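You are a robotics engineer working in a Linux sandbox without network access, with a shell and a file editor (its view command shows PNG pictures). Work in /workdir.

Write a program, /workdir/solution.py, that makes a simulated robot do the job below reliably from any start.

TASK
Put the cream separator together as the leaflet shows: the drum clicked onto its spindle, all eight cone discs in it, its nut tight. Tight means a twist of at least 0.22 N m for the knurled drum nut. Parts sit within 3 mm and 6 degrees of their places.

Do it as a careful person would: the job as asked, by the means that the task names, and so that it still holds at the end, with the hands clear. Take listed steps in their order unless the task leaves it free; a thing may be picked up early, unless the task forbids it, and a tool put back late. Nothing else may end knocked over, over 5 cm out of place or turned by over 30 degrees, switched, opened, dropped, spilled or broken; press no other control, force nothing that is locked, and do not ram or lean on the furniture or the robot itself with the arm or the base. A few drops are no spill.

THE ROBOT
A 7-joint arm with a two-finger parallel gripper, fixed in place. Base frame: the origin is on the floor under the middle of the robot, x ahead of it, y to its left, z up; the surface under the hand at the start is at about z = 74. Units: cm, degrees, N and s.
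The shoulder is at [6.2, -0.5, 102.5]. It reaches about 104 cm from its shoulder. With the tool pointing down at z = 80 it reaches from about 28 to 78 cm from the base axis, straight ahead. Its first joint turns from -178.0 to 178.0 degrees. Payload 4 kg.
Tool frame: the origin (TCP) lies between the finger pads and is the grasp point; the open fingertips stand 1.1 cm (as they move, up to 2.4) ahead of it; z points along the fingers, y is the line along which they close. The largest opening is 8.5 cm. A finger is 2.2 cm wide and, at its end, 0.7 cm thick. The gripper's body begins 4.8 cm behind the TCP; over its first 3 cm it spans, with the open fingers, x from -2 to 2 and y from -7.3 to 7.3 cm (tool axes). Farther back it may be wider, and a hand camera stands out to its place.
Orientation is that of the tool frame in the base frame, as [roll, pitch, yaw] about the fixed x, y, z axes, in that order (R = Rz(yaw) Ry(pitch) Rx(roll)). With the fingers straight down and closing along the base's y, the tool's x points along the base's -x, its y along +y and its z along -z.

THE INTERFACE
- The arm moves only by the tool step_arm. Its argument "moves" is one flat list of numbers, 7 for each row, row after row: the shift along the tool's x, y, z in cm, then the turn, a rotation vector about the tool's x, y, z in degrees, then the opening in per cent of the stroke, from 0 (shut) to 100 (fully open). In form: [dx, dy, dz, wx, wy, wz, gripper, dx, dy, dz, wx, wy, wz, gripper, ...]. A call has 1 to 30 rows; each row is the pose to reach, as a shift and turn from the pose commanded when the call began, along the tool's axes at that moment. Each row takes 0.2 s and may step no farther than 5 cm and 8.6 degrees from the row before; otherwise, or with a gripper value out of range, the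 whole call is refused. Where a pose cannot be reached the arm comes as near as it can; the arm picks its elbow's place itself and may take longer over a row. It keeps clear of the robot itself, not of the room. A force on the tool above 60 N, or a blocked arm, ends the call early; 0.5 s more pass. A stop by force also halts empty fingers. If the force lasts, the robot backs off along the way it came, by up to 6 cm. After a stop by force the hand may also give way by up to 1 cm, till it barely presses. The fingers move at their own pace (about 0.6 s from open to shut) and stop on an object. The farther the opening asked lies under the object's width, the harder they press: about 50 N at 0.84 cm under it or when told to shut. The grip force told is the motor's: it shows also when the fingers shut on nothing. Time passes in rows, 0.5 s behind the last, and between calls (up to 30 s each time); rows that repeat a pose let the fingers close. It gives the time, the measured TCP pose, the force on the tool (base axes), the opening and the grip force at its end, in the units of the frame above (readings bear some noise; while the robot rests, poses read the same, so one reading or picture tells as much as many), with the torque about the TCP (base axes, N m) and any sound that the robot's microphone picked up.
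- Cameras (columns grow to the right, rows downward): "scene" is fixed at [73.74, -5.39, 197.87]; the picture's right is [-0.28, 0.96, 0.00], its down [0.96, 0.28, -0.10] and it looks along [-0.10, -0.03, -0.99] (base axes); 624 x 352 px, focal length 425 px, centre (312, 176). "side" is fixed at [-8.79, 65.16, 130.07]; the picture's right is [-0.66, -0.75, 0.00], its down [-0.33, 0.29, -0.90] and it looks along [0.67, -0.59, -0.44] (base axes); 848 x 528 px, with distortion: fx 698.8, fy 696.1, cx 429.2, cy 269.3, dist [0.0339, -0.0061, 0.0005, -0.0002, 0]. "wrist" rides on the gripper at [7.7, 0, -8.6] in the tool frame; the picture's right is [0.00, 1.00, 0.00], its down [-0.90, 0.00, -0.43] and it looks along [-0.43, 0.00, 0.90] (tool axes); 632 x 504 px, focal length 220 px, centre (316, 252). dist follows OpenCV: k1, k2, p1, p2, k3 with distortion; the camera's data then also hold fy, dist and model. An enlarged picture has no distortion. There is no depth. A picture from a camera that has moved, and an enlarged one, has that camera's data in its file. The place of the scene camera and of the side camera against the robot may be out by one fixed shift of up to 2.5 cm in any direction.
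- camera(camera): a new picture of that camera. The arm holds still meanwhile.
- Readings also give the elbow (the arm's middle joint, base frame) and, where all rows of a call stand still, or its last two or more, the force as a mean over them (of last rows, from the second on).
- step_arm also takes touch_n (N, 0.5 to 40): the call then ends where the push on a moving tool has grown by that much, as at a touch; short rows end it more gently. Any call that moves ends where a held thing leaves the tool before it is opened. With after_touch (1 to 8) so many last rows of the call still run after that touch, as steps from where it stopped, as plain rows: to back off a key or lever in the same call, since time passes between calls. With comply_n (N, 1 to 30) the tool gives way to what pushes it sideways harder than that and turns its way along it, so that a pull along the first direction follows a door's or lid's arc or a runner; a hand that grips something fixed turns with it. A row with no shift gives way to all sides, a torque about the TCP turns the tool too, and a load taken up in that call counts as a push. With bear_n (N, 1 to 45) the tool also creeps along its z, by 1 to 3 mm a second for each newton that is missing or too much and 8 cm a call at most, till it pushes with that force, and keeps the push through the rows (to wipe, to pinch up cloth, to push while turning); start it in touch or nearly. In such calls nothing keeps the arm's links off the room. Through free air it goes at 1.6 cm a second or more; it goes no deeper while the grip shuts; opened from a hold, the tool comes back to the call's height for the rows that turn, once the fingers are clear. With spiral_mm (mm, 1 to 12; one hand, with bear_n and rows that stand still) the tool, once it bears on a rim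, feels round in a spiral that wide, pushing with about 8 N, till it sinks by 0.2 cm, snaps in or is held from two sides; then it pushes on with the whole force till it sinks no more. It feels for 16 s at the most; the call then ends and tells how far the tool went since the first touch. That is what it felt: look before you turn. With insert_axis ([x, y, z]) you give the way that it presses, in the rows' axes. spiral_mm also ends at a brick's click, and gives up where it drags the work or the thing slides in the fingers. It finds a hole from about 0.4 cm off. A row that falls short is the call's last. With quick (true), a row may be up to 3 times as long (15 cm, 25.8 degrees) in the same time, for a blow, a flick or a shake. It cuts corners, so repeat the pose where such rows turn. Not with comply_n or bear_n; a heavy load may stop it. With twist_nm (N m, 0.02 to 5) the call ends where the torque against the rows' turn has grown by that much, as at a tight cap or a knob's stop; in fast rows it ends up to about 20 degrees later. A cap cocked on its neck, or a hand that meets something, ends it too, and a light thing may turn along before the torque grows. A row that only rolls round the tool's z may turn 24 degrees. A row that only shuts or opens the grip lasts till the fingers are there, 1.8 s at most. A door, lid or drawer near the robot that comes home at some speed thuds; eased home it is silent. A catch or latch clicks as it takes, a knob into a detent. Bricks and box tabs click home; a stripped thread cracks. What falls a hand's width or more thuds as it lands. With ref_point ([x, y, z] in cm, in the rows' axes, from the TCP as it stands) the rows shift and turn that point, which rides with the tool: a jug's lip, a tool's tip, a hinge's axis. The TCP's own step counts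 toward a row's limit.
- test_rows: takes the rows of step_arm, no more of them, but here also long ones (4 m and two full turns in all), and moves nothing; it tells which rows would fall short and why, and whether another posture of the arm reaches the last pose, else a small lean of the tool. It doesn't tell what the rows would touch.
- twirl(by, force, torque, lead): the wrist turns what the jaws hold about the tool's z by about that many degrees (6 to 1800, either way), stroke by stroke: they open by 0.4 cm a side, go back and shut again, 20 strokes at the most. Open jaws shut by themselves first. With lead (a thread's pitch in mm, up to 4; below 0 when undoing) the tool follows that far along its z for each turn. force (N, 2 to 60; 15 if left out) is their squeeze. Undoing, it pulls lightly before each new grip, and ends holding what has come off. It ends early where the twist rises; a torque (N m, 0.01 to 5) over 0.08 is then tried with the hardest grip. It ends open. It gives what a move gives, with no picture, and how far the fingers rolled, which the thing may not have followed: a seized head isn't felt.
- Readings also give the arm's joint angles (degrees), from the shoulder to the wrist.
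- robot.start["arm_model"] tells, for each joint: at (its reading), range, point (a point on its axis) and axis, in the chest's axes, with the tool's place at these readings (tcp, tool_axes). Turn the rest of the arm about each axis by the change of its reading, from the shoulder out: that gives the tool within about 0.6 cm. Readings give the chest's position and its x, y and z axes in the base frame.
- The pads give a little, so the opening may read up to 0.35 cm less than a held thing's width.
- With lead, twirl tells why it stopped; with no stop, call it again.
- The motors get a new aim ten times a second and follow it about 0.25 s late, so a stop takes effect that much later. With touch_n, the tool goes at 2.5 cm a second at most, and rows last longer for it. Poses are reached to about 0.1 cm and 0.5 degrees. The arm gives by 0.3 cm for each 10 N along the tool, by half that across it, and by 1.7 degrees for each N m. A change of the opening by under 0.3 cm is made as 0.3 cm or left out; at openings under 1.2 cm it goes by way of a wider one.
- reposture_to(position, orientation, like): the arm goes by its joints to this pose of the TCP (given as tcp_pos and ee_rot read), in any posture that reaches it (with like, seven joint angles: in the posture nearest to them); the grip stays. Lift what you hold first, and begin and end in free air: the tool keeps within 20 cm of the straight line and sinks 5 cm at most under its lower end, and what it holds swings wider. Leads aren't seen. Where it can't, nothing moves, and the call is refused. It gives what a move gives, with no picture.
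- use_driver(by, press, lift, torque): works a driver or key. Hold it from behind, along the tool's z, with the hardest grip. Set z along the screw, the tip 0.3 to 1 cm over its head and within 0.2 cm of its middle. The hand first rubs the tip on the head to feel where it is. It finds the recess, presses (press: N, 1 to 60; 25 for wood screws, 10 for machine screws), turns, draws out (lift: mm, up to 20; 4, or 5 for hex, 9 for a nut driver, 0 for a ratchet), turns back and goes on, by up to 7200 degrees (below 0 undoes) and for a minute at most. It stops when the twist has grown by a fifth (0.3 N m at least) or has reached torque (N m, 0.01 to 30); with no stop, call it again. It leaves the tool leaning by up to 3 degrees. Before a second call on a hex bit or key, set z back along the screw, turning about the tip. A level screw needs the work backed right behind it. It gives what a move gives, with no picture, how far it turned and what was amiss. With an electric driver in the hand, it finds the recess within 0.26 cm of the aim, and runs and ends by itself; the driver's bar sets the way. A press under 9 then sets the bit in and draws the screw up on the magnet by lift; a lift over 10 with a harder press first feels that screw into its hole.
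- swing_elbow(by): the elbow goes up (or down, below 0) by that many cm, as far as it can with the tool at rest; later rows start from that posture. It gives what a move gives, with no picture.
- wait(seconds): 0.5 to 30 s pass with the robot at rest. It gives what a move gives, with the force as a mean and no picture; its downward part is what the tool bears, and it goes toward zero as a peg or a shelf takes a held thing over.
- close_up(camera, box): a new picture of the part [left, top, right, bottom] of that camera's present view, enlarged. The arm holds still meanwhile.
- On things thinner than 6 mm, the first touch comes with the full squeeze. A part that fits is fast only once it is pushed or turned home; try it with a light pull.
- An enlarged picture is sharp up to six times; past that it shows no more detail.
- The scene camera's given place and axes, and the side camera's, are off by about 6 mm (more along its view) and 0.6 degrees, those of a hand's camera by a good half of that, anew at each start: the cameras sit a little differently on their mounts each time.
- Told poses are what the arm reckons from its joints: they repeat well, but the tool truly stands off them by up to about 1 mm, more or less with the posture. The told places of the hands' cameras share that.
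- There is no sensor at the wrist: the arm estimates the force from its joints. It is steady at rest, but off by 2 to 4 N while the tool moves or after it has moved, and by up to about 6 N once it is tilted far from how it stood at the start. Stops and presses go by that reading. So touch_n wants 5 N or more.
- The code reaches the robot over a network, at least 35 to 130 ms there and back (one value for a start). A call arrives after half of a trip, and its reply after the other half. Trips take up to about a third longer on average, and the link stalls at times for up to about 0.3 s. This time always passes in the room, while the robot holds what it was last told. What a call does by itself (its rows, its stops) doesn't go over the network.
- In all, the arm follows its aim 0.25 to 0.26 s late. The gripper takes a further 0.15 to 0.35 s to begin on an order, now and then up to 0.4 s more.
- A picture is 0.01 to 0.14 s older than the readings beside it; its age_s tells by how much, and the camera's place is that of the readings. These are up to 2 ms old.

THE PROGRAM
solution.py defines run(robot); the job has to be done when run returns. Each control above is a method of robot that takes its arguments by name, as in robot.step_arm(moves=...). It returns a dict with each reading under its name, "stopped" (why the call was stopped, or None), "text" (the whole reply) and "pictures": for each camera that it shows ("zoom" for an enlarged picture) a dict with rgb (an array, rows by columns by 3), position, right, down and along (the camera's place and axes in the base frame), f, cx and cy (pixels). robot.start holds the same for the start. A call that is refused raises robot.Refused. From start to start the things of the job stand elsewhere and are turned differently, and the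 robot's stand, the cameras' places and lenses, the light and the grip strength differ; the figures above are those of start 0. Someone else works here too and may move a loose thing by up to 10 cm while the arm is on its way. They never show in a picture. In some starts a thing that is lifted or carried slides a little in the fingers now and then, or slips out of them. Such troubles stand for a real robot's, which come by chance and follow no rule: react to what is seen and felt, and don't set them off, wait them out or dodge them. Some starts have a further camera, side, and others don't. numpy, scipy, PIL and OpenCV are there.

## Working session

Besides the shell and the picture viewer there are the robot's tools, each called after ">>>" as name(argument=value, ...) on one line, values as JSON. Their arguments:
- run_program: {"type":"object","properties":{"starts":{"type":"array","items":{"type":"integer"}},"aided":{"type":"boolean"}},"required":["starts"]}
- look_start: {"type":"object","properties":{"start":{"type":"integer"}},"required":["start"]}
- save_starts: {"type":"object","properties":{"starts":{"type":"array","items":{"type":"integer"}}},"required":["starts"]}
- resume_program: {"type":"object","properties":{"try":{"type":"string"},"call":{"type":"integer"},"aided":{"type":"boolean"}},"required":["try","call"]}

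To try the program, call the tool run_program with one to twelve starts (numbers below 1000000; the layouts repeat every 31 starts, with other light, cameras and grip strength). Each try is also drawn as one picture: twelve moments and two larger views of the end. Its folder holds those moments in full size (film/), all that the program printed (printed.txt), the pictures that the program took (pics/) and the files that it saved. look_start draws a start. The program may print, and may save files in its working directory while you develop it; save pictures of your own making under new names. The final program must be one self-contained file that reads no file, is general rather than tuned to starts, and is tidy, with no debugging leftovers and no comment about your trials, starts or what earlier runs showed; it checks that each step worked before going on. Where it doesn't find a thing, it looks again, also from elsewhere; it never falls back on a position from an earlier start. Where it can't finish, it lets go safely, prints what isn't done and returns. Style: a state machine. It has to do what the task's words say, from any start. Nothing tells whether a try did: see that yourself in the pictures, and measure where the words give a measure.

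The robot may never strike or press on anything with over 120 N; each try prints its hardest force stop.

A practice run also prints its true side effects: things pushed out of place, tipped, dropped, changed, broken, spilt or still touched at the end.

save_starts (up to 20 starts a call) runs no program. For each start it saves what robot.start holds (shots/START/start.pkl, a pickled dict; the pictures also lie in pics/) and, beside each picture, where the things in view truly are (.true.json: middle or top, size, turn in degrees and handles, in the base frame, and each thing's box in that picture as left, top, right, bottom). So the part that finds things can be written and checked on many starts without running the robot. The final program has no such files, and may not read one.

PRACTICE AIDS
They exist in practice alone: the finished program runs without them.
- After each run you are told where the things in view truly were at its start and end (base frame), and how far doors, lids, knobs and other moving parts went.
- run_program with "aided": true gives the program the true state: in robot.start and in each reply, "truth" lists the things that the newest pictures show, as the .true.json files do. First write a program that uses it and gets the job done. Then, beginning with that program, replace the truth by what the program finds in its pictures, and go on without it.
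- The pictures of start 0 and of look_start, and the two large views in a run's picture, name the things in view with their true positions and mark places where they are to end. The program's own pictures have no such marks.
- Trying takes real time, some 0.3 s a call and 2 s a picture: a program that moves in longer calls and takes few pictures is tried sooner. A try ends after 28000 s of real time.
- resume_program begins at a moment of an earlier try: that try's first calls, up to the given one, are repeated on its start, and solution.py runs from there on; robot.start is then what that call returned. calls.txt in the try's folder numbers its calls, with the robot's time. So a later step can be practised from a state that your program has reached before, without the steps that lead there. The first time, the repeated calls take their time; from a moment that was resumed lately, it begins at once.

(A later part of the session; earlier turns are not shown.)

```bash
cd /workdir && cat src/p6_job.py
```

```text
# ---------------------------------------------------------------- the job

@dataclass
class Step:
    """A part and its place: the height of its foot over the housing's, and its heading from the label."""
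    shape: Shape
    height: float
    heading: float = 0.0
    drops: tuple = (0.0, 0.0)   # how far it may slide down the drum's tube by itself, at least and at most
    entry: float = 0.8          # how far over its place the close fit begins
    proud: float = 0.0          # how far over its place it comes to rest until it is fastened


DISC_PITCH = 0.6
STEPS = [
    Step(DRUM, 6.3, entry=1.5, proud=0.6), Step(RING, 8.55, drops=(0.55, 2.6)),
    *(Step(DISC, 9.15 + k * DISC_PITCH, drops=(0.2, 4.6), entry=7.15 - k * DISC_PITCH) for k in range(8)),
    Step(NECKED, 9.15 + 8 * DISC_PITCH, drops=(0.0, 0.8), entry=2.35),
    Step(HOOD, 9.1, entry=1.3), Step(NUT, 17.9, proud=0.8),
    Step(MILK, 9.5, heading=-60), Step(CREAM, 17.1, heading=60), Step(CHAMBER, 19.9), Step(FLOAT, 20.2),
    Step(TANK, 22.9), Step(PLUG, 23.2, entry=1.5, proud=1.4)]
SEARCH_ORDER = [TANK, MILK, CREAM, CHAMBER, NECKED, RING, FLOAT, PLUG, HOOD, NUT, DISC, DRUM]
NUT_TORQUE, NUT_PITCH = 0.35, 1.75
SURE = 0.6                      # the support from which a fit is believed
TRIES = 4                       # setbacks that one step may have


class State(Enum):
    SURVEY = auto()
    CHOOSE = auto()
    PLAN = auto()
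    APPROACH = auto()
    GRASP = auto()
    CARRY = auto()
    SET = auto()
    FASTEN = auto()
    RELEASE = auto()
    CHECK = auto()
    RECOVER = auto()
    FINISH = auto()


class Job:
    """The state machine. Each state is a method that returns the next state."""

    def __init__(self, robot):
        self.arm = Arm(robot)
        self.scene = Scene()
        self.planner = Planner(self.scene)
        self.steps = list(STEPS)
        self.part = None            # the body that is being worked on
        self.pick = self.place = None
        self.final = False          # whether this move ends in the part's place
        self.held = None            # the part, in the tool's frame
        self.aside = np.zeros(3)    # the shift with which the last disc slid onto the tube
        self.setbacks = 0           # in the present step

    def run(self):
        state = State.SURVEY
        while state is not None:
            try:
                state = getattr(self, state.name.lower())()
            except Setback as setback:
                print(f'{state.name.lower()}: {setback}')
                self.setbacks += 1
                state = State.FINISH if self.setbacks > TRIES + 1 else State.RECOVER

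    # ------------------------------------------------------------ states

    def survey(self):
        """Looks over the whole table, each time from other places, and finds the parts that are still to go in."""
        arm, scene = self.arm, self.scene
        arm.opening = 0.0
        arm.rise(max([body.top + 9 for body in scene.stack] + [TABLE + 30]))
        ahead, height, count = ((47, 44, 4), (48, 41, 5), (43, 43, 6))[self.setbacks % 3]
        views = [Pose(about_z(180) @ DOWN @ about_y(13), np.array([ahead, y, TABLE + height]))
                 for y in np.linspace(-42, 42, count)]
        arm.repost(views[0])
        pictures = []
        for view in views:
            arm.go(view, step=4.5)
            pictures.append(arm.picture())
        scene.loose = []
        if not scene.board:
            scene.lay_out(pictures)
            self.calibrate()
        scene.lay_out(pictures)
        for shape in SEARCH_ORDER:
            scene.find_standing(shape, self.missing(shape))
        if not scene.board:
            scene.find_fixtures()
        scene.find_fallen([shape for shape in SEARCH_ORDER for _ in range(self.missing(shape))])
        return State.CHOOSE

    def choose(self):
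        if not self.steps:
            return State.FINISH
        parts = [body for body in self.scene.loose if body.shape is self.steps[0].shape]
        if not parts:
            raise Setback(f'the {self.steps[0].shape.name} was not found')
        self.part = min(parts, key=lambda body: np.linalg.norm(body.middle - self.scene.stack[0].middle))
        if self.part.pose.tilt > 20 or self.part.shape.nose:
            self.inspect(self.part)
        return State.PLAN

    def plan(self):
        planner = self.planner
        move = self.final_move(self.part)
        self.final = move is not None
        move = move or planner.stopover(self.part, self.final_move)
        if not move and self.part.pose.tilt > 20:
            move = planner.turnabout(self.part, lambda body: planner.stopover(body, self.final_move))
        if not move:
            raise Setback(f'no hold was found for the {self.part.shape.name}')
        self.pick, self.place = move
        return State.APPROACH

    def approach(self):
        """Comes down over the part, looking from three heights."""
        arm, part, pick = self.arm, self.part, self.pick
        arm.opening = pick.hold.grip.open
        self.travel(within_reach(pick.tool.raised(max(pick.rise, TABLE + 18 - pick.tool.p[2]))))
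        self.check_surroundings()
        arm.go(pick.tool.raised(pick.rise), touch_n=12)
        pictures = [arm.picture_of(part, 2.5)]
        self.locate(part, pictures, 1.5)
        arm.go(self.grasp_pose().raised(2.5), touch_n=12)
        pictures.append(arm.picture_of(part))
        self.locate(part, pictures, 0.3)
        return State.GRASP

    def grasp(self):
        arm, part, grip = self.arm, self.part, self.pick.hold.grip
        tool = self.grasp_pose()
        arm.go(tool.raised(2.2))
        arm.go(tool, step=0.4, touch_n=9)
        arm.settle(tool)
        arm.set_opening(grip.width - grip.squeeze)
        self.check_grip()
        self.held = Body(part.shape, arm.pose.inverse() * part.pose)
        self.scene.loose.remove(part)
        arm.go(tool.raised(self.pick.rise), step=1.2)
        self.measure_held()
        return State.CARRY

    def carry(self):
        self.travel(self.set_pose().raised(self.place.rise))
        return State.SET

    def set(self):
        """Lowers the part onto its place. Where it catches, it is lifted, measured anew and tried a little aside."""
        arm, place = self.arm, self.place
        step = self.steps[0] if self.final else Step(self.part.shape, 0.0)
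        for aside in [self.aside, *circle(0.11, 0, [180, 0]), np.zeros(3), *circle(0.12, 0, [120, 240, 60, 300])]:
            self.measure_held()
            tool = self.set_pose().shifted(aside)
            arm.settle(tool.raised(min(place.rise - 0.7, arm.pose.p[2] - tool.p[2])))
            self.lower(tool, place.drop, step.entry)
            self.check_grip()
            if arm.pose.p[2] - tool.p[2] < place.drop + step.proud + 0.35:
                self.aside = aside * (step.shape is DISC)
                return State.FASTEN if step.proud else State.RELEASE
            arm.go(arm.aim.raised(1.2), step=0.6)
        raise Setback(f'the {self.part.shape.name} catches on its way down')

    def fasten(self):
        """Tightens the nut, or presses the drum or the plug home."""
        arm, shape = self.arm, self.part.shape
        if shape is NUT:
            for _ in range(5):
                if arm.call('twirl', by=1800, force=20, torque=NUT_TORQUE, lead=NUT_PITCH)['stopped']:
                    return State.RELEASE
            raise Setback('the nut did not get tight')
        for force in (25, 45, 45, 45, 45):
            arm.follow([arm.aim] * 5, bear_n=force, insert_axis=(-UP @ arm.aim.R).tolist())
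            if arm.reply.get('heard') if shape is DRUM else self.is_home():
                return State.RELEASE
        raise Setback(f'the {shape.name} did not go home')

    def release(self):
        arm, place = self.arm, self.place
        arm.set_opening(place.hold.grip.open)
        self.held = None
        arm.go(arm.aim.raised(max(place.tool.p[2] + place.rise - arm.aim.p[2], 4.0)), step=1.5)
        return State.CHECK

    def check(self):
        """Sees whether the part is where it was to go; if not, it is taken up again."""
        part, scene, goal = self.part, self.scene, self.place.part
        part.pose = goal
        if part.shape.nose or not self.is_seen(part, [self.arm.picture_of(part)], 0.5) or self.misfit(part, goal) > 0.8:
            part.pose = goal
            self.inspect(part)
        if part.pose.p[2] < goal.p[2] - 0.4:
            raise Setback(f'the {part.shape.name} is not in its place')
        if self.final and self.misfit(part, goal) < 1:
            scene.stack.append(Body(part.shape, self.goal()))
            self.steps.pop(0)
            self.setbacks = 0
            return State.CHOOSE
        if self.final:
            print(f'check: the {part.shape.name} does not sit right')
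            self.setbacks += 1
        scene.loose.append(part)
        return State.FINISH if self.setbacks > TRIES else State.PLAN

    def recover(self):
        """Frees the hand and takes it up, for a new start from the survey."""
        arm = self.arm
        if self.held and self.is_gripped():
            self.put_down()
        self.held = None
        if self.pick:
            arm.set_opening(max(arm.width, self.pick.hold.grip.open))
        arm.rise(max([body.top + 9 for body in self.scene.stack] + [TABLE + 30]))
        return State.FINISH if self.setbacks > TRIES else State.SURVEY

    def finish(self):
        self.arm.rise(self.arm.pose.p[2] + 6)
        if self.steps:
            print('not done:', ', '.join(dict.fromkeys(step.shape.name for step in self.steps)))
        return None

    # ------------------------------------------------------------ looking

    def missing(self, shape):
        return sum(step.shape is shape for step in self.steps) - sum(body.shape is shape for body in self.scene.loose)

    def calibrate(self):
        """Finds the housing, and from several views of it the camera's true place on the hand."""
        arm, scene = self.arm, self.scene
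        found = scene.plan.standing(HOUSING, TABLE)
        if not found:
            raise Setback('the housing was not found')
        housing, pictures = found[0][0], []
        scene.stack = [housing]
        for view in ((28, 88, 10, -36), (26, 60, 30, 0), (36, 0, 12, 0), (26, -40, -12, 0), (24, -88, 12, 0)):
            self.travel(arm.viewpoint(housing.pose.p + 8 * UP, *view))
            pictures.append(arm.picture_of(housing))
        found = fit(line_up(housing, pictures), pictures, (1, 1, 0.1, 0.01, 0.01), reach=0.4, free_mount=True)
        if found.support < 0.75:
            raise Setback('the views of the housing do not agree')
        rim = colours_at(found.body.pose.to_world(circle(6.6, HOUSING.height, np.arange(0, 360, 10))), pictures, [])
        arm.mount.gains *= IVORY / np.exp(tint(np.median(rim, axis=0)))
        housing, score = headed(found.body, pictures)
        if score < 0.25:
            raise Setback('the label of the housing was not made out')
        scene.stack = [housing]

    def check_surroundings(self):
        """Makes sure that the things near the part are still where they were."""
        picture = self.arm.picture()
        for body in self.scene.loose:
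            others = self.scene.bodies(but=body)
            near = np.linalg.norm(body.middle - self.part.middle) < body.shape.radius + 14
            if near and in_view(picture, body, others) > 0.7:
                score = best_shift(body, [picture], level_shifts(1.0, 0.15), others)[1]
                if score < 0.25 and not self.setbacks:
                    raise Setback(f'the {body.shape.name} is not where it was')

    def inspect(self, body):
        """Takes a closer look at a part from two sides."""
        pictures = []
        for yaw, aside in ((-20, -18), (20, 18)):
            self.travel(self.arm.viewpoint(body.middle, body.top - body.middle[2] + 24, yaw, aside=aside))
            pictures.append(self.arm.picture_of(body, 3.0))
        self.locate(body, pictures, 1.5)
        if body.shape.nose:
            body.pose = headed(body, pictures, self.scene.bodies(but=body))[0].pose

    def is_seen(self, body, pictures, reach):
        """Whether the pictures show a body near its pose, which is then corrected."""
        others = self.scene.bodies(but=body)
        guess = best_shift(body, pictures, level_shifts(reach, 0.1), others)[0]
        found = fit(guess, pictures, resting_slack(body), others, reach=0.3)
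        if found.support < (SURE if body.pose.tilt < 20 else 0.45) or colour_match(found.body, pictures, others) < 0.3:
            return False
        body.pose = found.body.pose
        return True

    def locate(self, body, pictures, reach):
        if not self.is_seen(body, pictures, reach):
            raise Setback(f'the {body.shape.name} is not where it should be')

    @staticmethod
    def misfit(body, goal):
        """How far a body is off its goal; 1 is the most that will do."""
        off = goal.to_local(body.pose.p)
        heading = abs(bearing(body.pose.R[:, 0] @ goal.R)) if body.shape.nose else 0.0
        return max(np.hypot(*off[:2]) / 0.3, abs(off[2]) / 0.35, angle_between(body.pose.axis, goal.axis) / 5, heading / 4)

    def is_gripped(self):
        return abs(self.arm.width - self.pick.hold.grip.width + 0.1) < min(0.45, self.pick.hold.grip.width / 2)

    def check_grip(self):
        if not self.is_gripped():
            raise Setback(f'the {self.part.shape.name} is not in the fingers')

    def is_home(self):
        self.measure_held()
        return (self.arm.pose * self.held.pose).p[2] < self.place.part.p[2] + 0.2

    def measure_held(self):
        """Finds out how the part sits in the fingers, in which it may have slid or swung."""
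        self.arm.rest()
        self.check_grip()
        hand, hold = self.arm.pose, self.pick.hold
        body = Body(self.held.shape, hand * self.held.pose)
        pictures = [self.arm.picture_of(body)]
        found = fit(body, pictures, (0.3, 0.3, 0.3, 3, 3), reach=0.4)
        if found.support < 0.85:
            slides = level_shifts(0.9, 0.15) @ hand.R.T[[0, 2, 1]]
            swings = [hand * Pose(turn([x, y, 0]), np.zeros(3)).about(hold.on_pad) * self.held.pose
                      for x in ((-6, -3, 0, 3, 6) if hold.grip.radius else (0,)) for y in range(-20, 21, 4)]
            guesses = sorted((best_shift(Body(body.shape, pose), pictures, slides) for pose in swings),
                             key=lambda entry: -entry[1])
            fits = [fit(guess, pictures, (0.3, 0.3, 0.3, 3, 3), reach=0.25) for guess, _ in guesses[:3]]
            best = max(fits, key=lambda entry: entry.support)
            found = best if best.support > found.support + 0.15 else found
        if found.support < (SURE if abs(hold.lean) < 45 else 0.35):
            raise Setback(f'the {body.shape.name} does not sit right in the fingers')
        self.held = Body(body.shape, hand.inverse() * found.body.pose)

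    # ------------------------------------------------------------ moving

    def goal(self):
        step = self.steps[0]
        return self.scene.stack[0].pose.raised(step.height).spun(step.heading)

    def final_move(self, body):
        """The stations for taking a part straight to its place, or None."""
        if body.pose.tilt > 20:
            return None
        goal = self.goal()
        rise = max(other.top for other in self.scene.stack) - goal.p[2] + 1.5
        return self.planner.transfer(body, goal, rise, self.steps[0].drops, 0 if body.shape is NUT else 44)

    def grasp_pose(self):
        """The planned hold, on the part as it was last seen."""
        planned, seen = self.pick.part, self.part.pose
        moved = Pose(swing(planned.axis, seen.axis) @ planned.R, seen.p)
        tool = moved * self.pick.hold.tool
        return Pose(self.pick.tool.R, tool.p) if planned.gap(moved)[1] < 3 else tool

    def set_pose(self):
        """The tool pose that puts the part, as it sits in the fingers, where it is to go."""
        goal, held, planned = self.place.part, self.held.pose, self.place.tool.R
        R = goal.R @ held.R.T if self.held.shape.nose else swing(planned @ held.axis, goal.axis) @ planned
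        return Pose(R, goal.p - R @ held.p)

    def lower(self, tool, end, entry):
        """Goes down to a height over a pose, slowly at the height entry and at the end, unless it touches before."""
        height, way = self.arm.pose.p[2] - tool.p[2], []
        while height > end:
            height -= 0.1 if abs(height - entry - 0.15) < 0.65 else 0.15 if height < end + 0.7 else 0.4
            way.append(tool.raised(max(height, end - 0.05)))
        self.arm.follow(way, touch_n=6.5)

    def put_down(self):
        """Stands what the hand holds on a free spot of the table."""
        arm, shape = self.arm, self.held.shape
        body = Body(shape, arm.pose * self.held.pose)
        for spot in self.planner.free_spots(body, shape.radius + 5.0)[:1]:
            lowest = body.pose.to_world(shape.skin)[:, 2].min()
            tool = arm.pose.shifted([*(spot - body.middle[:2]), TABLE - lowest])
            self.travel(within_reach(tool.raised(4.0)))
            self.lower(tool, -0.5, 0.8)

    def travel(self, goal):
        arm = self.arm
        arm.go(*self.planner.route(arm.pose, arm.joints, goal, max(arm.opening, arm.width), self.held))


def run(robot):
    Job(robot).run()
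```

```bash
cd /workdir && cat src/p2_vision.py
```

```text
# ---------------------------------------------------------------- pictures

def told_camera(data):
    left, _, right = np.linalg.svd(np.array([data['right'], data['down'], data['along']], float).T)
    return Pose(left @ right, np.array(data['position'], float))


def tool_pose(reply):
    return Pose(Rotation.from_euler('xyz', reply['ee_rot'], degrees=True).as_matrix(), np.array(reply['tcp_pos'], float))


class Mount:
    """Where the hand camera sits on the tool: as told, and how far it truly stands off that."""

    def __init__(self, reading, picture):
        self.told = tool_pose(reading).inverse() * told_camera(picture)
        self.error = Pose(np.eye(3), np.zeros(3))
        self.gains = np.ones(3, np.float32)     # what takes the cast out of its colours

    @property
    def pose(self):
        return self.told * self.error


class Picture:
    """A picture of the hand camera."""

    def __init__(self, data, mount, opening):
        self.mount = mount
        self.hand = told_camera(data) * mount.told.inverse()
        self.rgb = np.asarray(data['rgb'])[..., :3]
        self.smooth = cv2.GaussianBlur(self.rgb.astype(np.float32), (0, 0), 1.0)
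        self.f = data['f']
        self.centre = np.array([data['cx'], data['cy']]) - 0.5
        self.size = np.array(self.rgb.shape[1::-1])
        self.free = self.free_of_hand(opening)

    @property
    def camera(self):
        return self.hand * self.mount.pose

    def pixels(self, seen):
        return self.centre + self.f * seen[..., :2] / np.maximum(seen[..., 2:], 0.1)

    def project(self, points):
        return self.pixels(self.camera.to_local(points))

    def free_of_hand(self, opening):
        """The mask of the pixels that the fingers leave free."""
        free = np.ones(self.rgb.shape[:2], np.uint8)
        balls = np.concatenate(hand_balls(opening))
        balls = np.concatenate([balls[balls[:, 2] > -8], [(0, y, -6.5, 1.5) for y in np.arange(-6, 6.1)]])
        seen = self.mount.pose.to_local(balls[:, :3])
        for pixel, depth, radius in zip(self.pixels(seen), seen[:, 2], balls[:, 3]):
            if depth > 1:
                cv2.circle(free, tuple(int(v) for v in pixel), int(self.f * (radius + 0.22) / depth) + 1, 0, -1)
        free[:3], free[-3:], free[:, :3], free[:, -3:] = 0, 0, 0, 0
        return free

    def shows(self, pixels):
        return self.lookup(self.free, pixels) > 0

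    def lookup(self, image, pixels):
        at = np.clip(np.rint(pixels), 0, self.size - 1).astype(int)
        return image[at[..., 1], at[..., 0]]

    def sample(self, pixels):
        """Colours at a two-dimensional array of pixel positions."""
        pixels = pixels.astype(np.float32)
        return cv2.remap(self.smooth, pixels[..., 0], pixels[..., 1], cv2.INTER_LINEAR, borderMode=cv2.BORDER_REPLICATE)

    def colours(self, pixels):
        return self.sample(pixels) * self.mount.gains

    def unhidden(self, points, bodies):
        """Which of the points are in view, with the bodies in the way."""
        seen = self.shows(self.project(points))
        rays = points[:, None] + unit(self.camera.p - points)[:, None] * (0.2 * 1.09 ** np.arange(52))[:, None]
        for body in bodies:
            if np.linalg.norm(rays[::4, ::4] - body.middle, axis=2).min() < body.shape.radius + body.shape.height:
                seen &= body.distance(rays).min(1) > -0.07
        return seen


def edge_field(image, floor):
    """Edge strength (0 to 1) and direction, as the cosine and sine of twice its angle."""
    gx, gy = (cv2.Sobel(image, cv2.CV_32F, *order, scale=0.125) for order in ((1, 0), (0, 1)))
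    xx, yy, xy = (gx * gx).sum(2), (gy * gy).sum(2), (gx * gy).sum(2)
    total = xx + yy + floor ** 2
    return (xx - yy) / total, 2 * xy / total


def model_edges(body, eye, spacing=0.25):
    """Points on a body's round edges and silhouettes as seen from the point eye, and their directions."""
    shape, points, directions = body.shape, [], []
    for radius, height in shape.marks + shape.rims:
        count = int(np.clip(2 * np.pi * radius / spacing, 20, 80))
        angles = np.arange(count) * 360 / count
        points.append(circle(radius, height, angles))
        directions.append(circle(1, 0, angles + 90))
    local = body.pose.to_local(eye)
    for (r0, z0), (r1, z1) in shape.flanks:
        cosine = (r0 + (r1 - r0) * (local[2] - z0) / (z1 - z0)) / max(np.hypot(*local[:2]), 1e-6)
        if abs(cosine) < 0.95:
            sides = bearing(local) + np.degrees(np.arccos(cosine)) * np.array([-1, 1])
            for a, b in zip(circle(r0, z0, sides), circle(r1, z1, sides)):
                shares = np.linspace(0.1, 0.9, max(3, int((z1 - z0) / spacing)))
                points.append(a + shares[:, None] * (b - a))
                directions.append(np.tile(unit(b - a), (len(shares), 1)))
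    return body.pose.to_world(np.concatenate(points)), np.concatenate(directions) @ body.pose.R.T


def edge_normals(picture, points, directions):
    along = unit(picture.project(points + 0.01 * directions) - picture.project(points))
    return along[..., ::-1] * [1, -1]


def visible_edges(picture, body, others=(), spacing=0.25):
    """The model's edge points that are in view, with their normals in the picture."""
    points, directions = model_edges(body, picture.camera.p, spacing)
    seen = picture.unhidden(points, [body, *others])
    return points[seen], edge_normals(picture, points, directions)[seen]


def in_view(picture, body, others):
    """The share of a body's main edges that the picture should show."""
    points = body.pose.to_world(np.concatenate([circle(*mark, np.arange(0, 360, 20)) for mark in body.shape.marks]))
    return picture.unhidden(points, others).mean()


def find_edges(picture, points, normals, reach):
    """The offset in pixels of the likeliest edge along each normal, and its weight (0 to 1)."""
    steps = np.arange(-np.ceil(reach) - 2, np.ceil(reach) + 2.1, 0.5)
    lines = picture.project(points)[:, None] + steps[:, None] * normals[:, None]
    aside = 1.5 * (normals[:, ::-1] * [1, -1])[:, None]
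    colours = (picture.sample(lines - aside) + picture.sample(lines) + picture.sample(lines + aside)) / 3
    slope = np.linalg.norm(colours[:, 2:] - colours[:, :-2], axis=2)
    before, here, after = slope[:, :-2], slope[:, 1:-1], slope[:, 2:]
    peak = (here >= before) & (here > after) & (here > 1.5)
    strength = here / (here + 6)
    best = np.argmax(peak * strength * np.exp(-(steps[2:-2] / (reach + 1)) ** 2), axis=1)
    at = np.arange(len(points)), best
    fine = 0.25 * (before[at] - after[at]) / np.minimum(before[at] - 2 * here[at] + after[at], -1e-6)
    return steps[2:-2][best] + np.clip(fine, -0.25, 0.25), peak[at] * strength[at]


@dataclass
class Fit:
    body: Body
    support: float      # the share of the model's edges that the pictures bear out
    count: int          # how many edge points were in view


def fit(body, pictures, slack, others=(), reach=0.4, free_mount=False):
    """Moves a body until its edges lie on those of the pictures.

    slack tells how far it may be off: along its x, y and z, and about its x and y.
    With free_mount the camera's place on the tool is corrected as well.
    """
    first, mount = body.pose, pictures[0].mount
    pivot = Pose(np.eye(3), np.array([0, 0, np.mean([z for _, z in body.shape.marks])]))
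    first_error = mount.error
    spread = np.array([*slack, *([0.5] * 3 + [0.6] * 3 if free_mount else [])], float)

    def poses(state):
        pose = first * pivot * Pose(turn([*state[3:5], 0]), state[:3]) * pivot.inverse()
        return pose, first_error * Pose(turn(state[8:]), state[5:8]) if free_mount else first_error

    state, support, count = np.zeros(len(spread)), 0.0, 0
    for width in np.geomspace(reach, 0.05, 6):
        pose, mount.error = poses(state)
        body = Body(body.shape, pose)
        found = []
        for picture in pictures:
            points, normals = visible_edges(picture, body, others)
            if len(points) >= 8:
                scale = picture.f / picture.camera.to_local(body.middle)[2]
                offsets, weights = find_edges(picture, points, normals, max(2.0, width * scale))
                targets = picture.project(points) + offsets[:, None] * normals
                found.append((picture, pose.to_local(points), normals, targets, weights, max(scale, 15.0)))
        if not found:
            return Fit(body, 0.0, 0)

        def misses(trial):
            trial_pose, error = poses(trial)
            return np.concatenate([
                ((picture.pixels((picture.hand * mount.told * error).to_local(trial_pose.to_world(local))) - targets)
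                 * normals).sum(1) / scale for picture, local, normals, targets, _, scale in found])

        weights = np.concatenate([entry[4] for entry in found])
        for _ in range(3):
            miss = misses(state)
            slopes = np.stack([(misses(state + step) - miss) / 1e-3 for step in 1e-3 * np.eye(len(state))], 1)
            trust = weights / (1 + (miss / (0.5 * width)) ** 2) / (0.1 + width) ** 2
            state -= np.linalg.solve(slopes.T @ (trust[:, None] * slopes) + np.diag(spread ** -2),
                                     slopes.T @ (trust * miss) + state / spread ** 2)
        support, count = np.mean((np.abs(misses(state)) < 0.06) & (weights > 0.25)), len(weights)
    pose, mount.error = poses(state)
    return Fit(Body(body.shape, pose), support, count)


def agreement(picture, points, normals, blur):
    """How well the picture shows edges with these normals at the points, give or take so many cm."""
    depth = picture.camera.to_local(points.reshape(-1, 3).mean(0))[2]
    cosine, sine = blurred_field(picture, blur * picture.f / max(depth, 5.0))
    pixels, nx, ny = picture.project(points), normals[..., 0], normals[..., 1]
    return picture.lookup(cosine, pixels) * (nx * nx - ny * ny) + picture.lookup(sine, pixels) * 2 * nx * ny


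def best_shift(body, pictures, shifts, others=(), blur=0.12):
    """Of the given shifts of a body, the one at which its edges show best, and its score (0 to 1)."""
    total, count = np.zeros(len(shifts)), 0
    for picture in pictures:
        points, normals = visible_edges(picture, body, others, spacing=0.5)
        if len(points) >= 8:
            total += agreement(picture, points + shifts[:, None], normals, blur).sum(1)
            count += len(points)
    best = np.argmax(total)
    return Body(body.shape, body.pose.shifted(shifts[best])), total[best] / max(count, 1)


def line_up(body, pictures):
    """Shifts a body, and the camera on the tool, so that several pictures roughly agree on its place."""
    mount, rows, shifts = pictures[0].mount, [], []
    for picture in pictures:
        camera = picture.camera
        sight = body.middle - camera.p
        across = camera.R[:2, :2] - np.outer(sight[:2], camera.R[2, :2]) / sight[2]
        rows.append(np.c_[np.eye(2), -across])
        shifts.append((best_shift(body, [picture], level_shifts(2.0, 0.1))[0].pose.p - body.pose.p)[:2])
    solution = np.linalg.lstsq(np.concatenate(rows), np.concatenate(shifts), rcond=None)[0]
    mount.error = mount.error * upright(*solution[2:], 0)
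    return Body(body.shape, body.pose.shifted([*solution[:2], 0]))


def blurred_field(picture, width):
    """The picture's edge field, spread over so many pixels."""
    width = max(1, int(round(width)))
    cache = picture.__dict__.setdefault('fields', {})
    if width not in cache:
        parts = edge_field(picture.smooth, 3.0)
        cache[width] = [cv2.GaussianBlur(part, (0, 0), width) * picture.free * max(1.0, width / 2) for part in parts]
    return cache[width]


def level_shifts(reach, step):
    steps = np.arange(-reach, reach + step / 2, step)
    return np.array([(x, y, 0.0) for x in steps for y in steps if np.hypot(x, y) <= reach + step / 2])
```

```bash
cd /workdir && cat src/p3_survey.py
```

```text
# ---------------------------------------------------------------- finding the parts

def hue_and_saturation(colours):
    hsv = cv2.cvtColor(np.float32(colours).reshape(1, -1, 3) / 255, cv2.COLOR_RGB2HSV).reshape(np.shape(colours))
    return hsv[..., 0], hsv[..., 1]


def has_colour(colours, name):
    """Which of the colours pass for the named one."""
    hue, spread, palest, deepest = {
        'red': (7, 16, 0.42, 1), 'orange': (20, 12, 0.32, 1), 'yellow': (40, 14, 0.35, 1), 'brass': (36, 18, 0.25, 1),
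        'green': (115, 45, 0.25, 1), 'blue': (210, 18, 0.42, 1), 'wood': (29, 14, 0.15, 0.55),
        'ivory': (40, 180, 0, 0.33), 'white': (0, 180, 0, 0.25), 'steel': (0, 180, 0, 0.4)}[name]
    hues, saturation = hue_and_saturation(colours)
    return (np.abs(wrap(hues - hue)) <= spread) & (saturation >= palest) & (saturation <= deepest)


def colours_at(points, pictures, bodies):
    """The colours of those points that are in view."""
    return np.concatenate([picture.colours(picture.project(points[None]))[0, picture.unhidden(points, bodies)]
                           for picture in pictures])


def colour_match(body, pictures, others=()):
    """The share of a body's patch that shows in its colour; 1 if too little of it is in view to tell."""
    colours = colours_at(body.pose.to_world(circle(*body.shape.patch, np.arange(0, 360, 10))), pictures, [body, *others])
    return has_colour(colours, body.shape.colour).mean() if len(colours) >= 6 else 1.0


def headed(body, pictures, others=()):
    """The body spun to the heading that its nose's colour and its block's edges show, and how clearly (0 to 1)."""
    nose, block = body.shape.nose, body.shape.blocks[0]
    poses = [body.pose.spun(spin) for spin in np.arange(0, 360, 0.75)]
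    bodies = [Body(replace(body.shape, blocks=[]), body.pose), *others]
    directions = np.stack([(pose * block.pose).R[:, 0] for pose in poses])[:, None]

    def share(local, measure):
        points, total, count = np.stack([pose.to_world(local) for pose in poses]), 0.0, 10
        for picture in pictures:
            seen = picture.unhidden(points.reshape(-1, 3), bodies).reshape(points.shape[:2])
            total, count = total + (seen * measure(picture, points)).sum(1), count + seen.sum(1)
        return total / count

    def coloured(picture, points):
        return has_colour(picture.colours(picture.project(points)), nose.colour)

    def edged(picture, points):
        return agreement(picture, points, edge_normals(picture, points, directions), 0.1)

    scores = (share(nose.on, coloured) - 0.7 * share(nose.beside, coloured) + 2 * share(block.long_edges(), edged)) / 3
    scores = ndimage.gaussian_filter1d(scores, 1.0, mode='wrap')
    return Body(body.shape, poses[np.argmax(scores)]), scores.max()


def tint(colours):
    """A colour without its brightness."""
    logs = np.log(colours + 8.0)
    return logs - logs.mean(-1, keepdims=True)


class Plan:
    """A raster over a stretch of the table, with the pictures that show it. Rows run along x, columns along y."""

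    CELL = 0.2

    def __init__(self, pictures, low, high):
        self.pictures, self.low = pictures, np.array(low, float)
        self.xy = np.stack(np.meshgrid(*(np.arange(a, b, self.CELL) for a, b in zip(low, high)), indexing='ij'), -1)

    def view(self, picture, z):
        """A picture laid onto the level z, and the mask of what it covers."""
        camera = picture.camera
        pixels = picture.pixels((self.xy @ camera.R[:2] + (z * UP - camera.p) @ camera.R).astype(np.float32))
        return picture.colours(pixels), picture.shows(pixels)

    def at(self, image, points):
        cells = np.rint((np.asarray(points)[..., :2] - self.low) / self.CELL).astype(int)
        cells = np.clip(cells, 0, np.array(image.shape[:2]) - 1)
        return image[cells[..., 0], cells[..., 1]]

    def round_mean(self, image, radius, weight=np.ones_like):
        """For each cell, the mean of an image along a circle round it, weighted by twice the bearing."""
        steps = np.arange(-int(radius / self.CELL) - 3, int(radius / self.CELL) + 4) * self.CELL
        rows, cols = np.meshgrid(steps, steps, indexing='ij')
        ring = np.exp(-0.5 * ((np.hypot(rows, cols) - radius) / 0.14) ** 2)
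        kernel = ring / ring.sum() * weight(2 * np.arctan2(rows, cols))
        return cv2.filter2D(np.float32(image), -1, np.float32(kernel), borderType=cv2.BORDER_CONSTANT)

    def standing(self, shape, z):
        """The likely places of a part that stands upright at the level z, with their scores, the best first."""
        total, weight, best = 0.0, 0.0, 0.0
        for picture in self.pictures:
            score = 0.0
            for radius, height in shape.marks:
                image, covered = self.view(picture, z + height)
                for part, wave in zip(edge_field(image, 3.0), (np.cos, np.sin)):
                    score = score + self.round_mean(part * covered, radius, wave) / len(shape.marks)
            image, covered = self.view(picture, z + shape.patch[1])
            share = self.round_mean(covered, shape.radius)
            coloured = self.round_mean(has_colour(image, shape.colour) & covered, shape.patch[0])
            score = score / np.maximum(share, 0.7) * np.minimum(1, 0.2 + 2 * coloured)
            total, weight, best = total + score * share, weight + share, np.maximum(best, score)
        scores = (best + total / np.maximum(weight, 0.7)) / 2
        peaks = np.argwhere((scores == ndimage.maximum_filter(scores, 15)) & (scores > 0.3))
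        return sorted(((Body(shape, upright(*self.xy[row, col], z)), scores[row, col]) for row, col in peaks),
                      key=lambda entry: -entry[1])

    def shown(self, test, z):
        """The cells of the level z whose colour passes a test in at least one picture."""
        views = (self.view(picture, z) for picture in self.pictures)
        return np.any([test(image) & covered for image, covered in views], axis=0)

    def nearest(self, test, z):
        """The same, in the picture taken nearest to each cell, and for each cell that picture's number."""
        views = [self.view(picture, z) for picture in self.pictures]
        numbers = np.argmin([np.linalg.norm(self.xy - picture.camera.p[:2], axis=-1) + 1e3 * ~covered
                             for picture, (_, covered) in zip(self.pictures, views)], axis=0)
        return np.choose(numbers, [test(image) for image, _ in views]), numbers

    def blobs(self, mask, trim=0.6):
        """The connected parts of a mask, as arrays of places, the largest first."""
        mask = cv2.morphologyEx(np.uint8(mask), cv2.MORPH_OPEN, np.ones((round(trim / self.CELL),) * 2))
        labels, _ = ndimage.label(mask)
        found = [self.xy[box][labels[box] == k + 1] for k, box in enumerate(ndimage.find_objects(labels))]
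        return sorted(found, key=len, reverse=True)


def is_smooth(image, slope=3.0):
    return np.hypot(*edge_field(image, slope)) < 0.6


def table_test(colour):
    """A test for the parts of an image that look like the bare table of this colour."""
    def test(image):
        brighter = np.maximum(0, np.log((image.sum(-1) + 1) / colour.sum()) - 0.2)
        return is_smooth(image) & (np.linalg.norm(tint(image) - tint(colour), axis=-1) + 0.5 * brighter < 0.17)
    return test


def rectangle(places):
    """The smallest rectangle round places: its pose on the table, with x along its short side, and its sides."""
    middle, sides, yaw = cv2.minAreaRect(np.float32(places))
    return upright(*middle, TABLE, yaw + 90 * (sides[0] > sides[1])), sorted(sides)


def find_leaflet(places):
    """The leaning leaflet, from the places of the table that it hides."""
    corners = cv2.approxPolyDP(cv2.convexHull(np.float32(places)), 1.0, True)[:, 0]
    sides = [(a, b) for a, b in zip(corners, np.roll(corners, -1, 0)) if (a + b)[0] / 2 < places[:, 0].mean()]
    a, b = sorted(max(sides, key=lambda side: abs(side[1][1] - side[0][1])), key=lambda end: end[1])
    foot = upright(*(a + b) / 2, TABLE, bearing(b - a) - 90)
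    width = LEAFLET_WIDTH + 2 + abs(np.linalg.norm(b - a) - LEAFLET_WIDTH)
    return Block(foot * Pose(about_y(LEAFLET_LEAN), np.zeros(3)) * upright(10, 0, 0), (20, width, LEAFLET_LENGTH))


def resting_slack(body):
    """How far a body that rests on something may be off, along its own axes and about them."""
    return (0.05, 0.5, 0.5, 5, 0.7) if 20 < body.pose.tilt < 160 else (0.5, 0.5, 0.3, 3, 3)


class Scene:
    """What is known of the table and the things on it."""

    def __init__(self):
        self.stack = []         # the housing and the parts that are in place
        self.loose = []
        self.fixtures = []      # the board with its pegs, and the leaflet
        self.board = None
        self.racks = []         # the kinds of parts that the board has racks for, and the racks' places
        self.plan = None
        self.top = None         # the plan's cells that lie on the table
        self.bare = None        # those that some picture shows with nothing on them

    def things(self, but=None):
        return [thing for thing in self.stack + self.loose + self.fixtures if thing is not but]

    def bodies(self, but=None):
        return [body for body in self.stack + self.loose if body is not but]

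    def floor(self, point):
        on_board = self.board is not None and self.board.distance(np.array([*point[:2], TABLE + 0.4])) < 0
        return TABLE + BOARD_TOP * on_board

    def lay_out(self, pictures):
        """Maps the table from pictures that cover it."""
        self.plan = plan = Plan(pictures, (20, -84), (104, 84))
        image, covered = plan.view(pictures[len(pictures) // 2], TABLE)
        ahead = covered & (plan.xy[..., 0] > 42) & (plan.xy[..., 1] < 10)
        self.bare = plan.shown(table_test(np.median(image[ahead], axis=0)), TABLE)
        places, *others = plan.blobs(self.bare, 1.6)
        for blob in others:
            joined = np.concatenate([places, blob])
            if len(blob) * Plan.CELL ** 2 > 350 and rectangle(joined)[1][1] < TABLE_WIDTH + 4:
                places = joined
        pose, sides = rectangle(places)
        self.top = np.all(np.abs((plan.xy - pose.p[:2]) @ pose.R[:2, :2]) < np.array(sides) / 2 - 0.3, axis=-1)
        self.top &= plan.shown(lambda view: True, TABLE)

    def unexplained(self, things, margin):
        """The cells of the table that are covered by something else than these things."""
        covered = self.top & ~self.bare
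        places = self.plan.xy[covered]
        heights = TABLE + np.array([0.4, 2, 4, 8])
        points = np.stack([np.c_[places, np.full(len(places), z)] for z in heights])
        for thing in things:
            near = thing.distance(points).min(0) < margin
            if isinstance(thing, Body) and thing.pose.tilt < 20:
                near |= np.linalg.norm(places - thing.pose.p[:2], axis=1) < thing.shape.radius
            points, places = points[:, ~near], places[~near]
        left = np.zeros_like(covered)
        left[tuple(np.rint((places - self.plan.low) / Plan.CELL).astype(int).T)] = True
        return left

    def strays(self):
        """The stretches of the table and the board on which edges show that belong to nothing known."""
        plan = self.plan
        edges, numbers = plan.nearest(lambda image: ~is_smooth(image, 9.0), TABLE + 0.4)
        points = np.dstack([plan.xy, np.full(edges.shape, TABLE + 0.4)])
        flat_board = Block(self.board.pose.raised(-5), (*self.board.size[:2], 10))
        edges &= ndimage.binary_erosion(self.top, iterations=4) & (np.abs(flat_board.distance(points)) > 1.0)
        sights = np.array([picture.camera.p for picture in plan.pictures])[numbers[edges]] - points[edges]
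        rays = points[edges] + sights / sights[:, 2:] * np.r_[0:6:1.0, 6:34:2.0][:, None, None]
        left = np.arange(rays.shape[1])
        for thing in self.things(but=self.board):
            left = left[thing.distance(rays[:, left]).min(0) > 0.9]
        strays = np.zeros_like(edges)
        strays[tuple(np.argwhere(edges)[left].T)] = True
        return plan.blobs(ndimage.binary_closing(strays, iterations=7), 0.6)

    def has_room(self, body):
        """Whether a body that was made out can be where it seems to be."""
        inside = Pose(body.pose.R, body.middle).to_world(0.6 * (body.shape.skin - body.shape.height / 2 * UP))
        return self.plan.at(self.top, body.middle) and all(
            np.linalg.norm((other.middle - body.middle)[:2]) > 0.8 * max(other.shape.radius, body.shape.radius)
            and other.distance(inside).min() > 0 for other in self.bodies())

    def level(self, shape, point):
        """The height at which a part would stand at a point: on its rack, on the board or on the table."""
        if self.board is None or any(kind is shape and np.linalg.norm((rack - point)[:2]) < 1.2 for kind, rack in self.racks):
            return TABLE + ON_BOARD.get(shape, 0.0)
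        return self.floor(point)

    def find_standing(self, shape, count):
        """Adds up to so many upright parts of a kind to the loose things."""
        levels = {TABLE + level for level in (ON_BOARD.get(shape, 0.0), 0.0, BOARD_TOP)} if count else ()
        guesses = sorted((entry for level in levels for entry in self.plan.standing(shape, level)), key=lambda entry: -entry[1])
        for guess, score in guesses:
            if count > 0 and score > 0.45 and guess.pose.p[2] == self.level(shape, guess.pose.p) and self.has_room(guess):
                found = fit(guess, self.plan.pictures, (0.4, 0.4, 0.4, 1, 1), self.bodies())
                if found.support > 0.45:
                    body = Body(shape, upright(*found.body.pose.p[:2], guess.pose.p[2]))
                    self.loose.append(headed(body, self.plan.pictures, self.bodies())[0] if shape.nose else body)
                    count -= 1

    def find_fixtures(self):
        """Finds the board, what the parts stand on there, and the leaflet."""
        plan, aside = self.plan, [body for body in self.bodies() if body.shape not in ON_BOARD]
        wood = plan.shown(lambda image: has_colour(image, 'wood'), TABLE + BOARD_TOP) & self.unexplained(aside, 1.0)
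        discs = np.array([body.pose.p for body in self.loose if body.shape is DISC])
        blobs = [blob for blob in plan.blobs(wood, 1.4) if len(blob) > 2000]
        if not blobs or not len(discs):
            raise Setback('the board with the discs was not found')
        pose, sides = rectangle(min(blobs, key=lambda blob: np.linalg.norm(blob.mean(0) - discs.mean(0)[:2])))
        self.board = Block(pose, (*sides, BOARD_TOP))
        self.fixtures = [self.board]
        self.racks = [(body.shape, body.pose.p) for body in self.loose if body.shape in ON_BOARD]
        for body in self.loose:
            foot = Pose(pose.R, np.array([*body.pose.p[:2], TABLE]))
            body.pose = body.pose.raised(self.level(body.shape, foot.p) - body.pose.p[2])
            if body.shape in (DISC, NECKED):
                self.fixtures.append(Body(PEG, foot))
            elif body.shape is RING:
                self.fixtures += [Block(foot * upright(0, side * RAIL_OFFSET, 0), RAIL) for side in (-1, 1)]
            elif body.shape is PLUG:
                self.fixtures.append(Body(PLUG_HOLDER, foot))
        hidden = plan.blobs(self.unexplained(self.things(), 1.5), 2.0)
        if hidden and len(hidden[0]) * Plan.CELL ** 2 > 150:
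            self.fixtures.append(find_leaflet(hidden[0]))

    def find_fallen(self, shapes):
        """Looks for these parts, however they rest, wherever something unknown covers the table."""
        pictures, blobs = self.plan.pictures, self.strays()[:4] if shapes else []
        fits = [found for shape in set(shapes) for blob in blobs if len(blob) * Plan.CELL ** 2 > 0.5 * shape.radius ** 2
                for found in self.resting(shape, blob, pictures) if found.count > 40 and found.support > 0.3]
        for found in sorted(fits, key=lambda found: -found.support):
            body = found.body
            if body.shape in shapes and self.has_room(body) and colour_match(body, pictures, self.bodies()) > 0.3:
                self.loose.append(body)
                shapes.remove(body.shape)

    def resting(self, shape, places, pictures):
        """The best fit of each way in which a part may rest on the given places."""
        middle, others = places.mean(0), self.bodies()
        reach = min(np.linalg.norm(places - middle, axis=1).max(), 5.0)
        shifts = level_shifts(reach, 0.25)
        for rest in shape.rests():
            tries = []
            for yaw in np.arange(0, 360, 6) if 1 < rest.tilt < 179 else [0]:
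                body = Body(shape, upright(0, 0, self.floor(middle), yaw) * rest)
                body = Body(shape, body.pose.shifted([*(middle - body.middle[:2]), 0]))
                tries.append(best_shift(body, pictures, shifts, others, blur=0.15))
            body = max(tries, key=lambda entry: entry[1])[0]
            yield fit(body, pictures, resting_slack(body), others)
```

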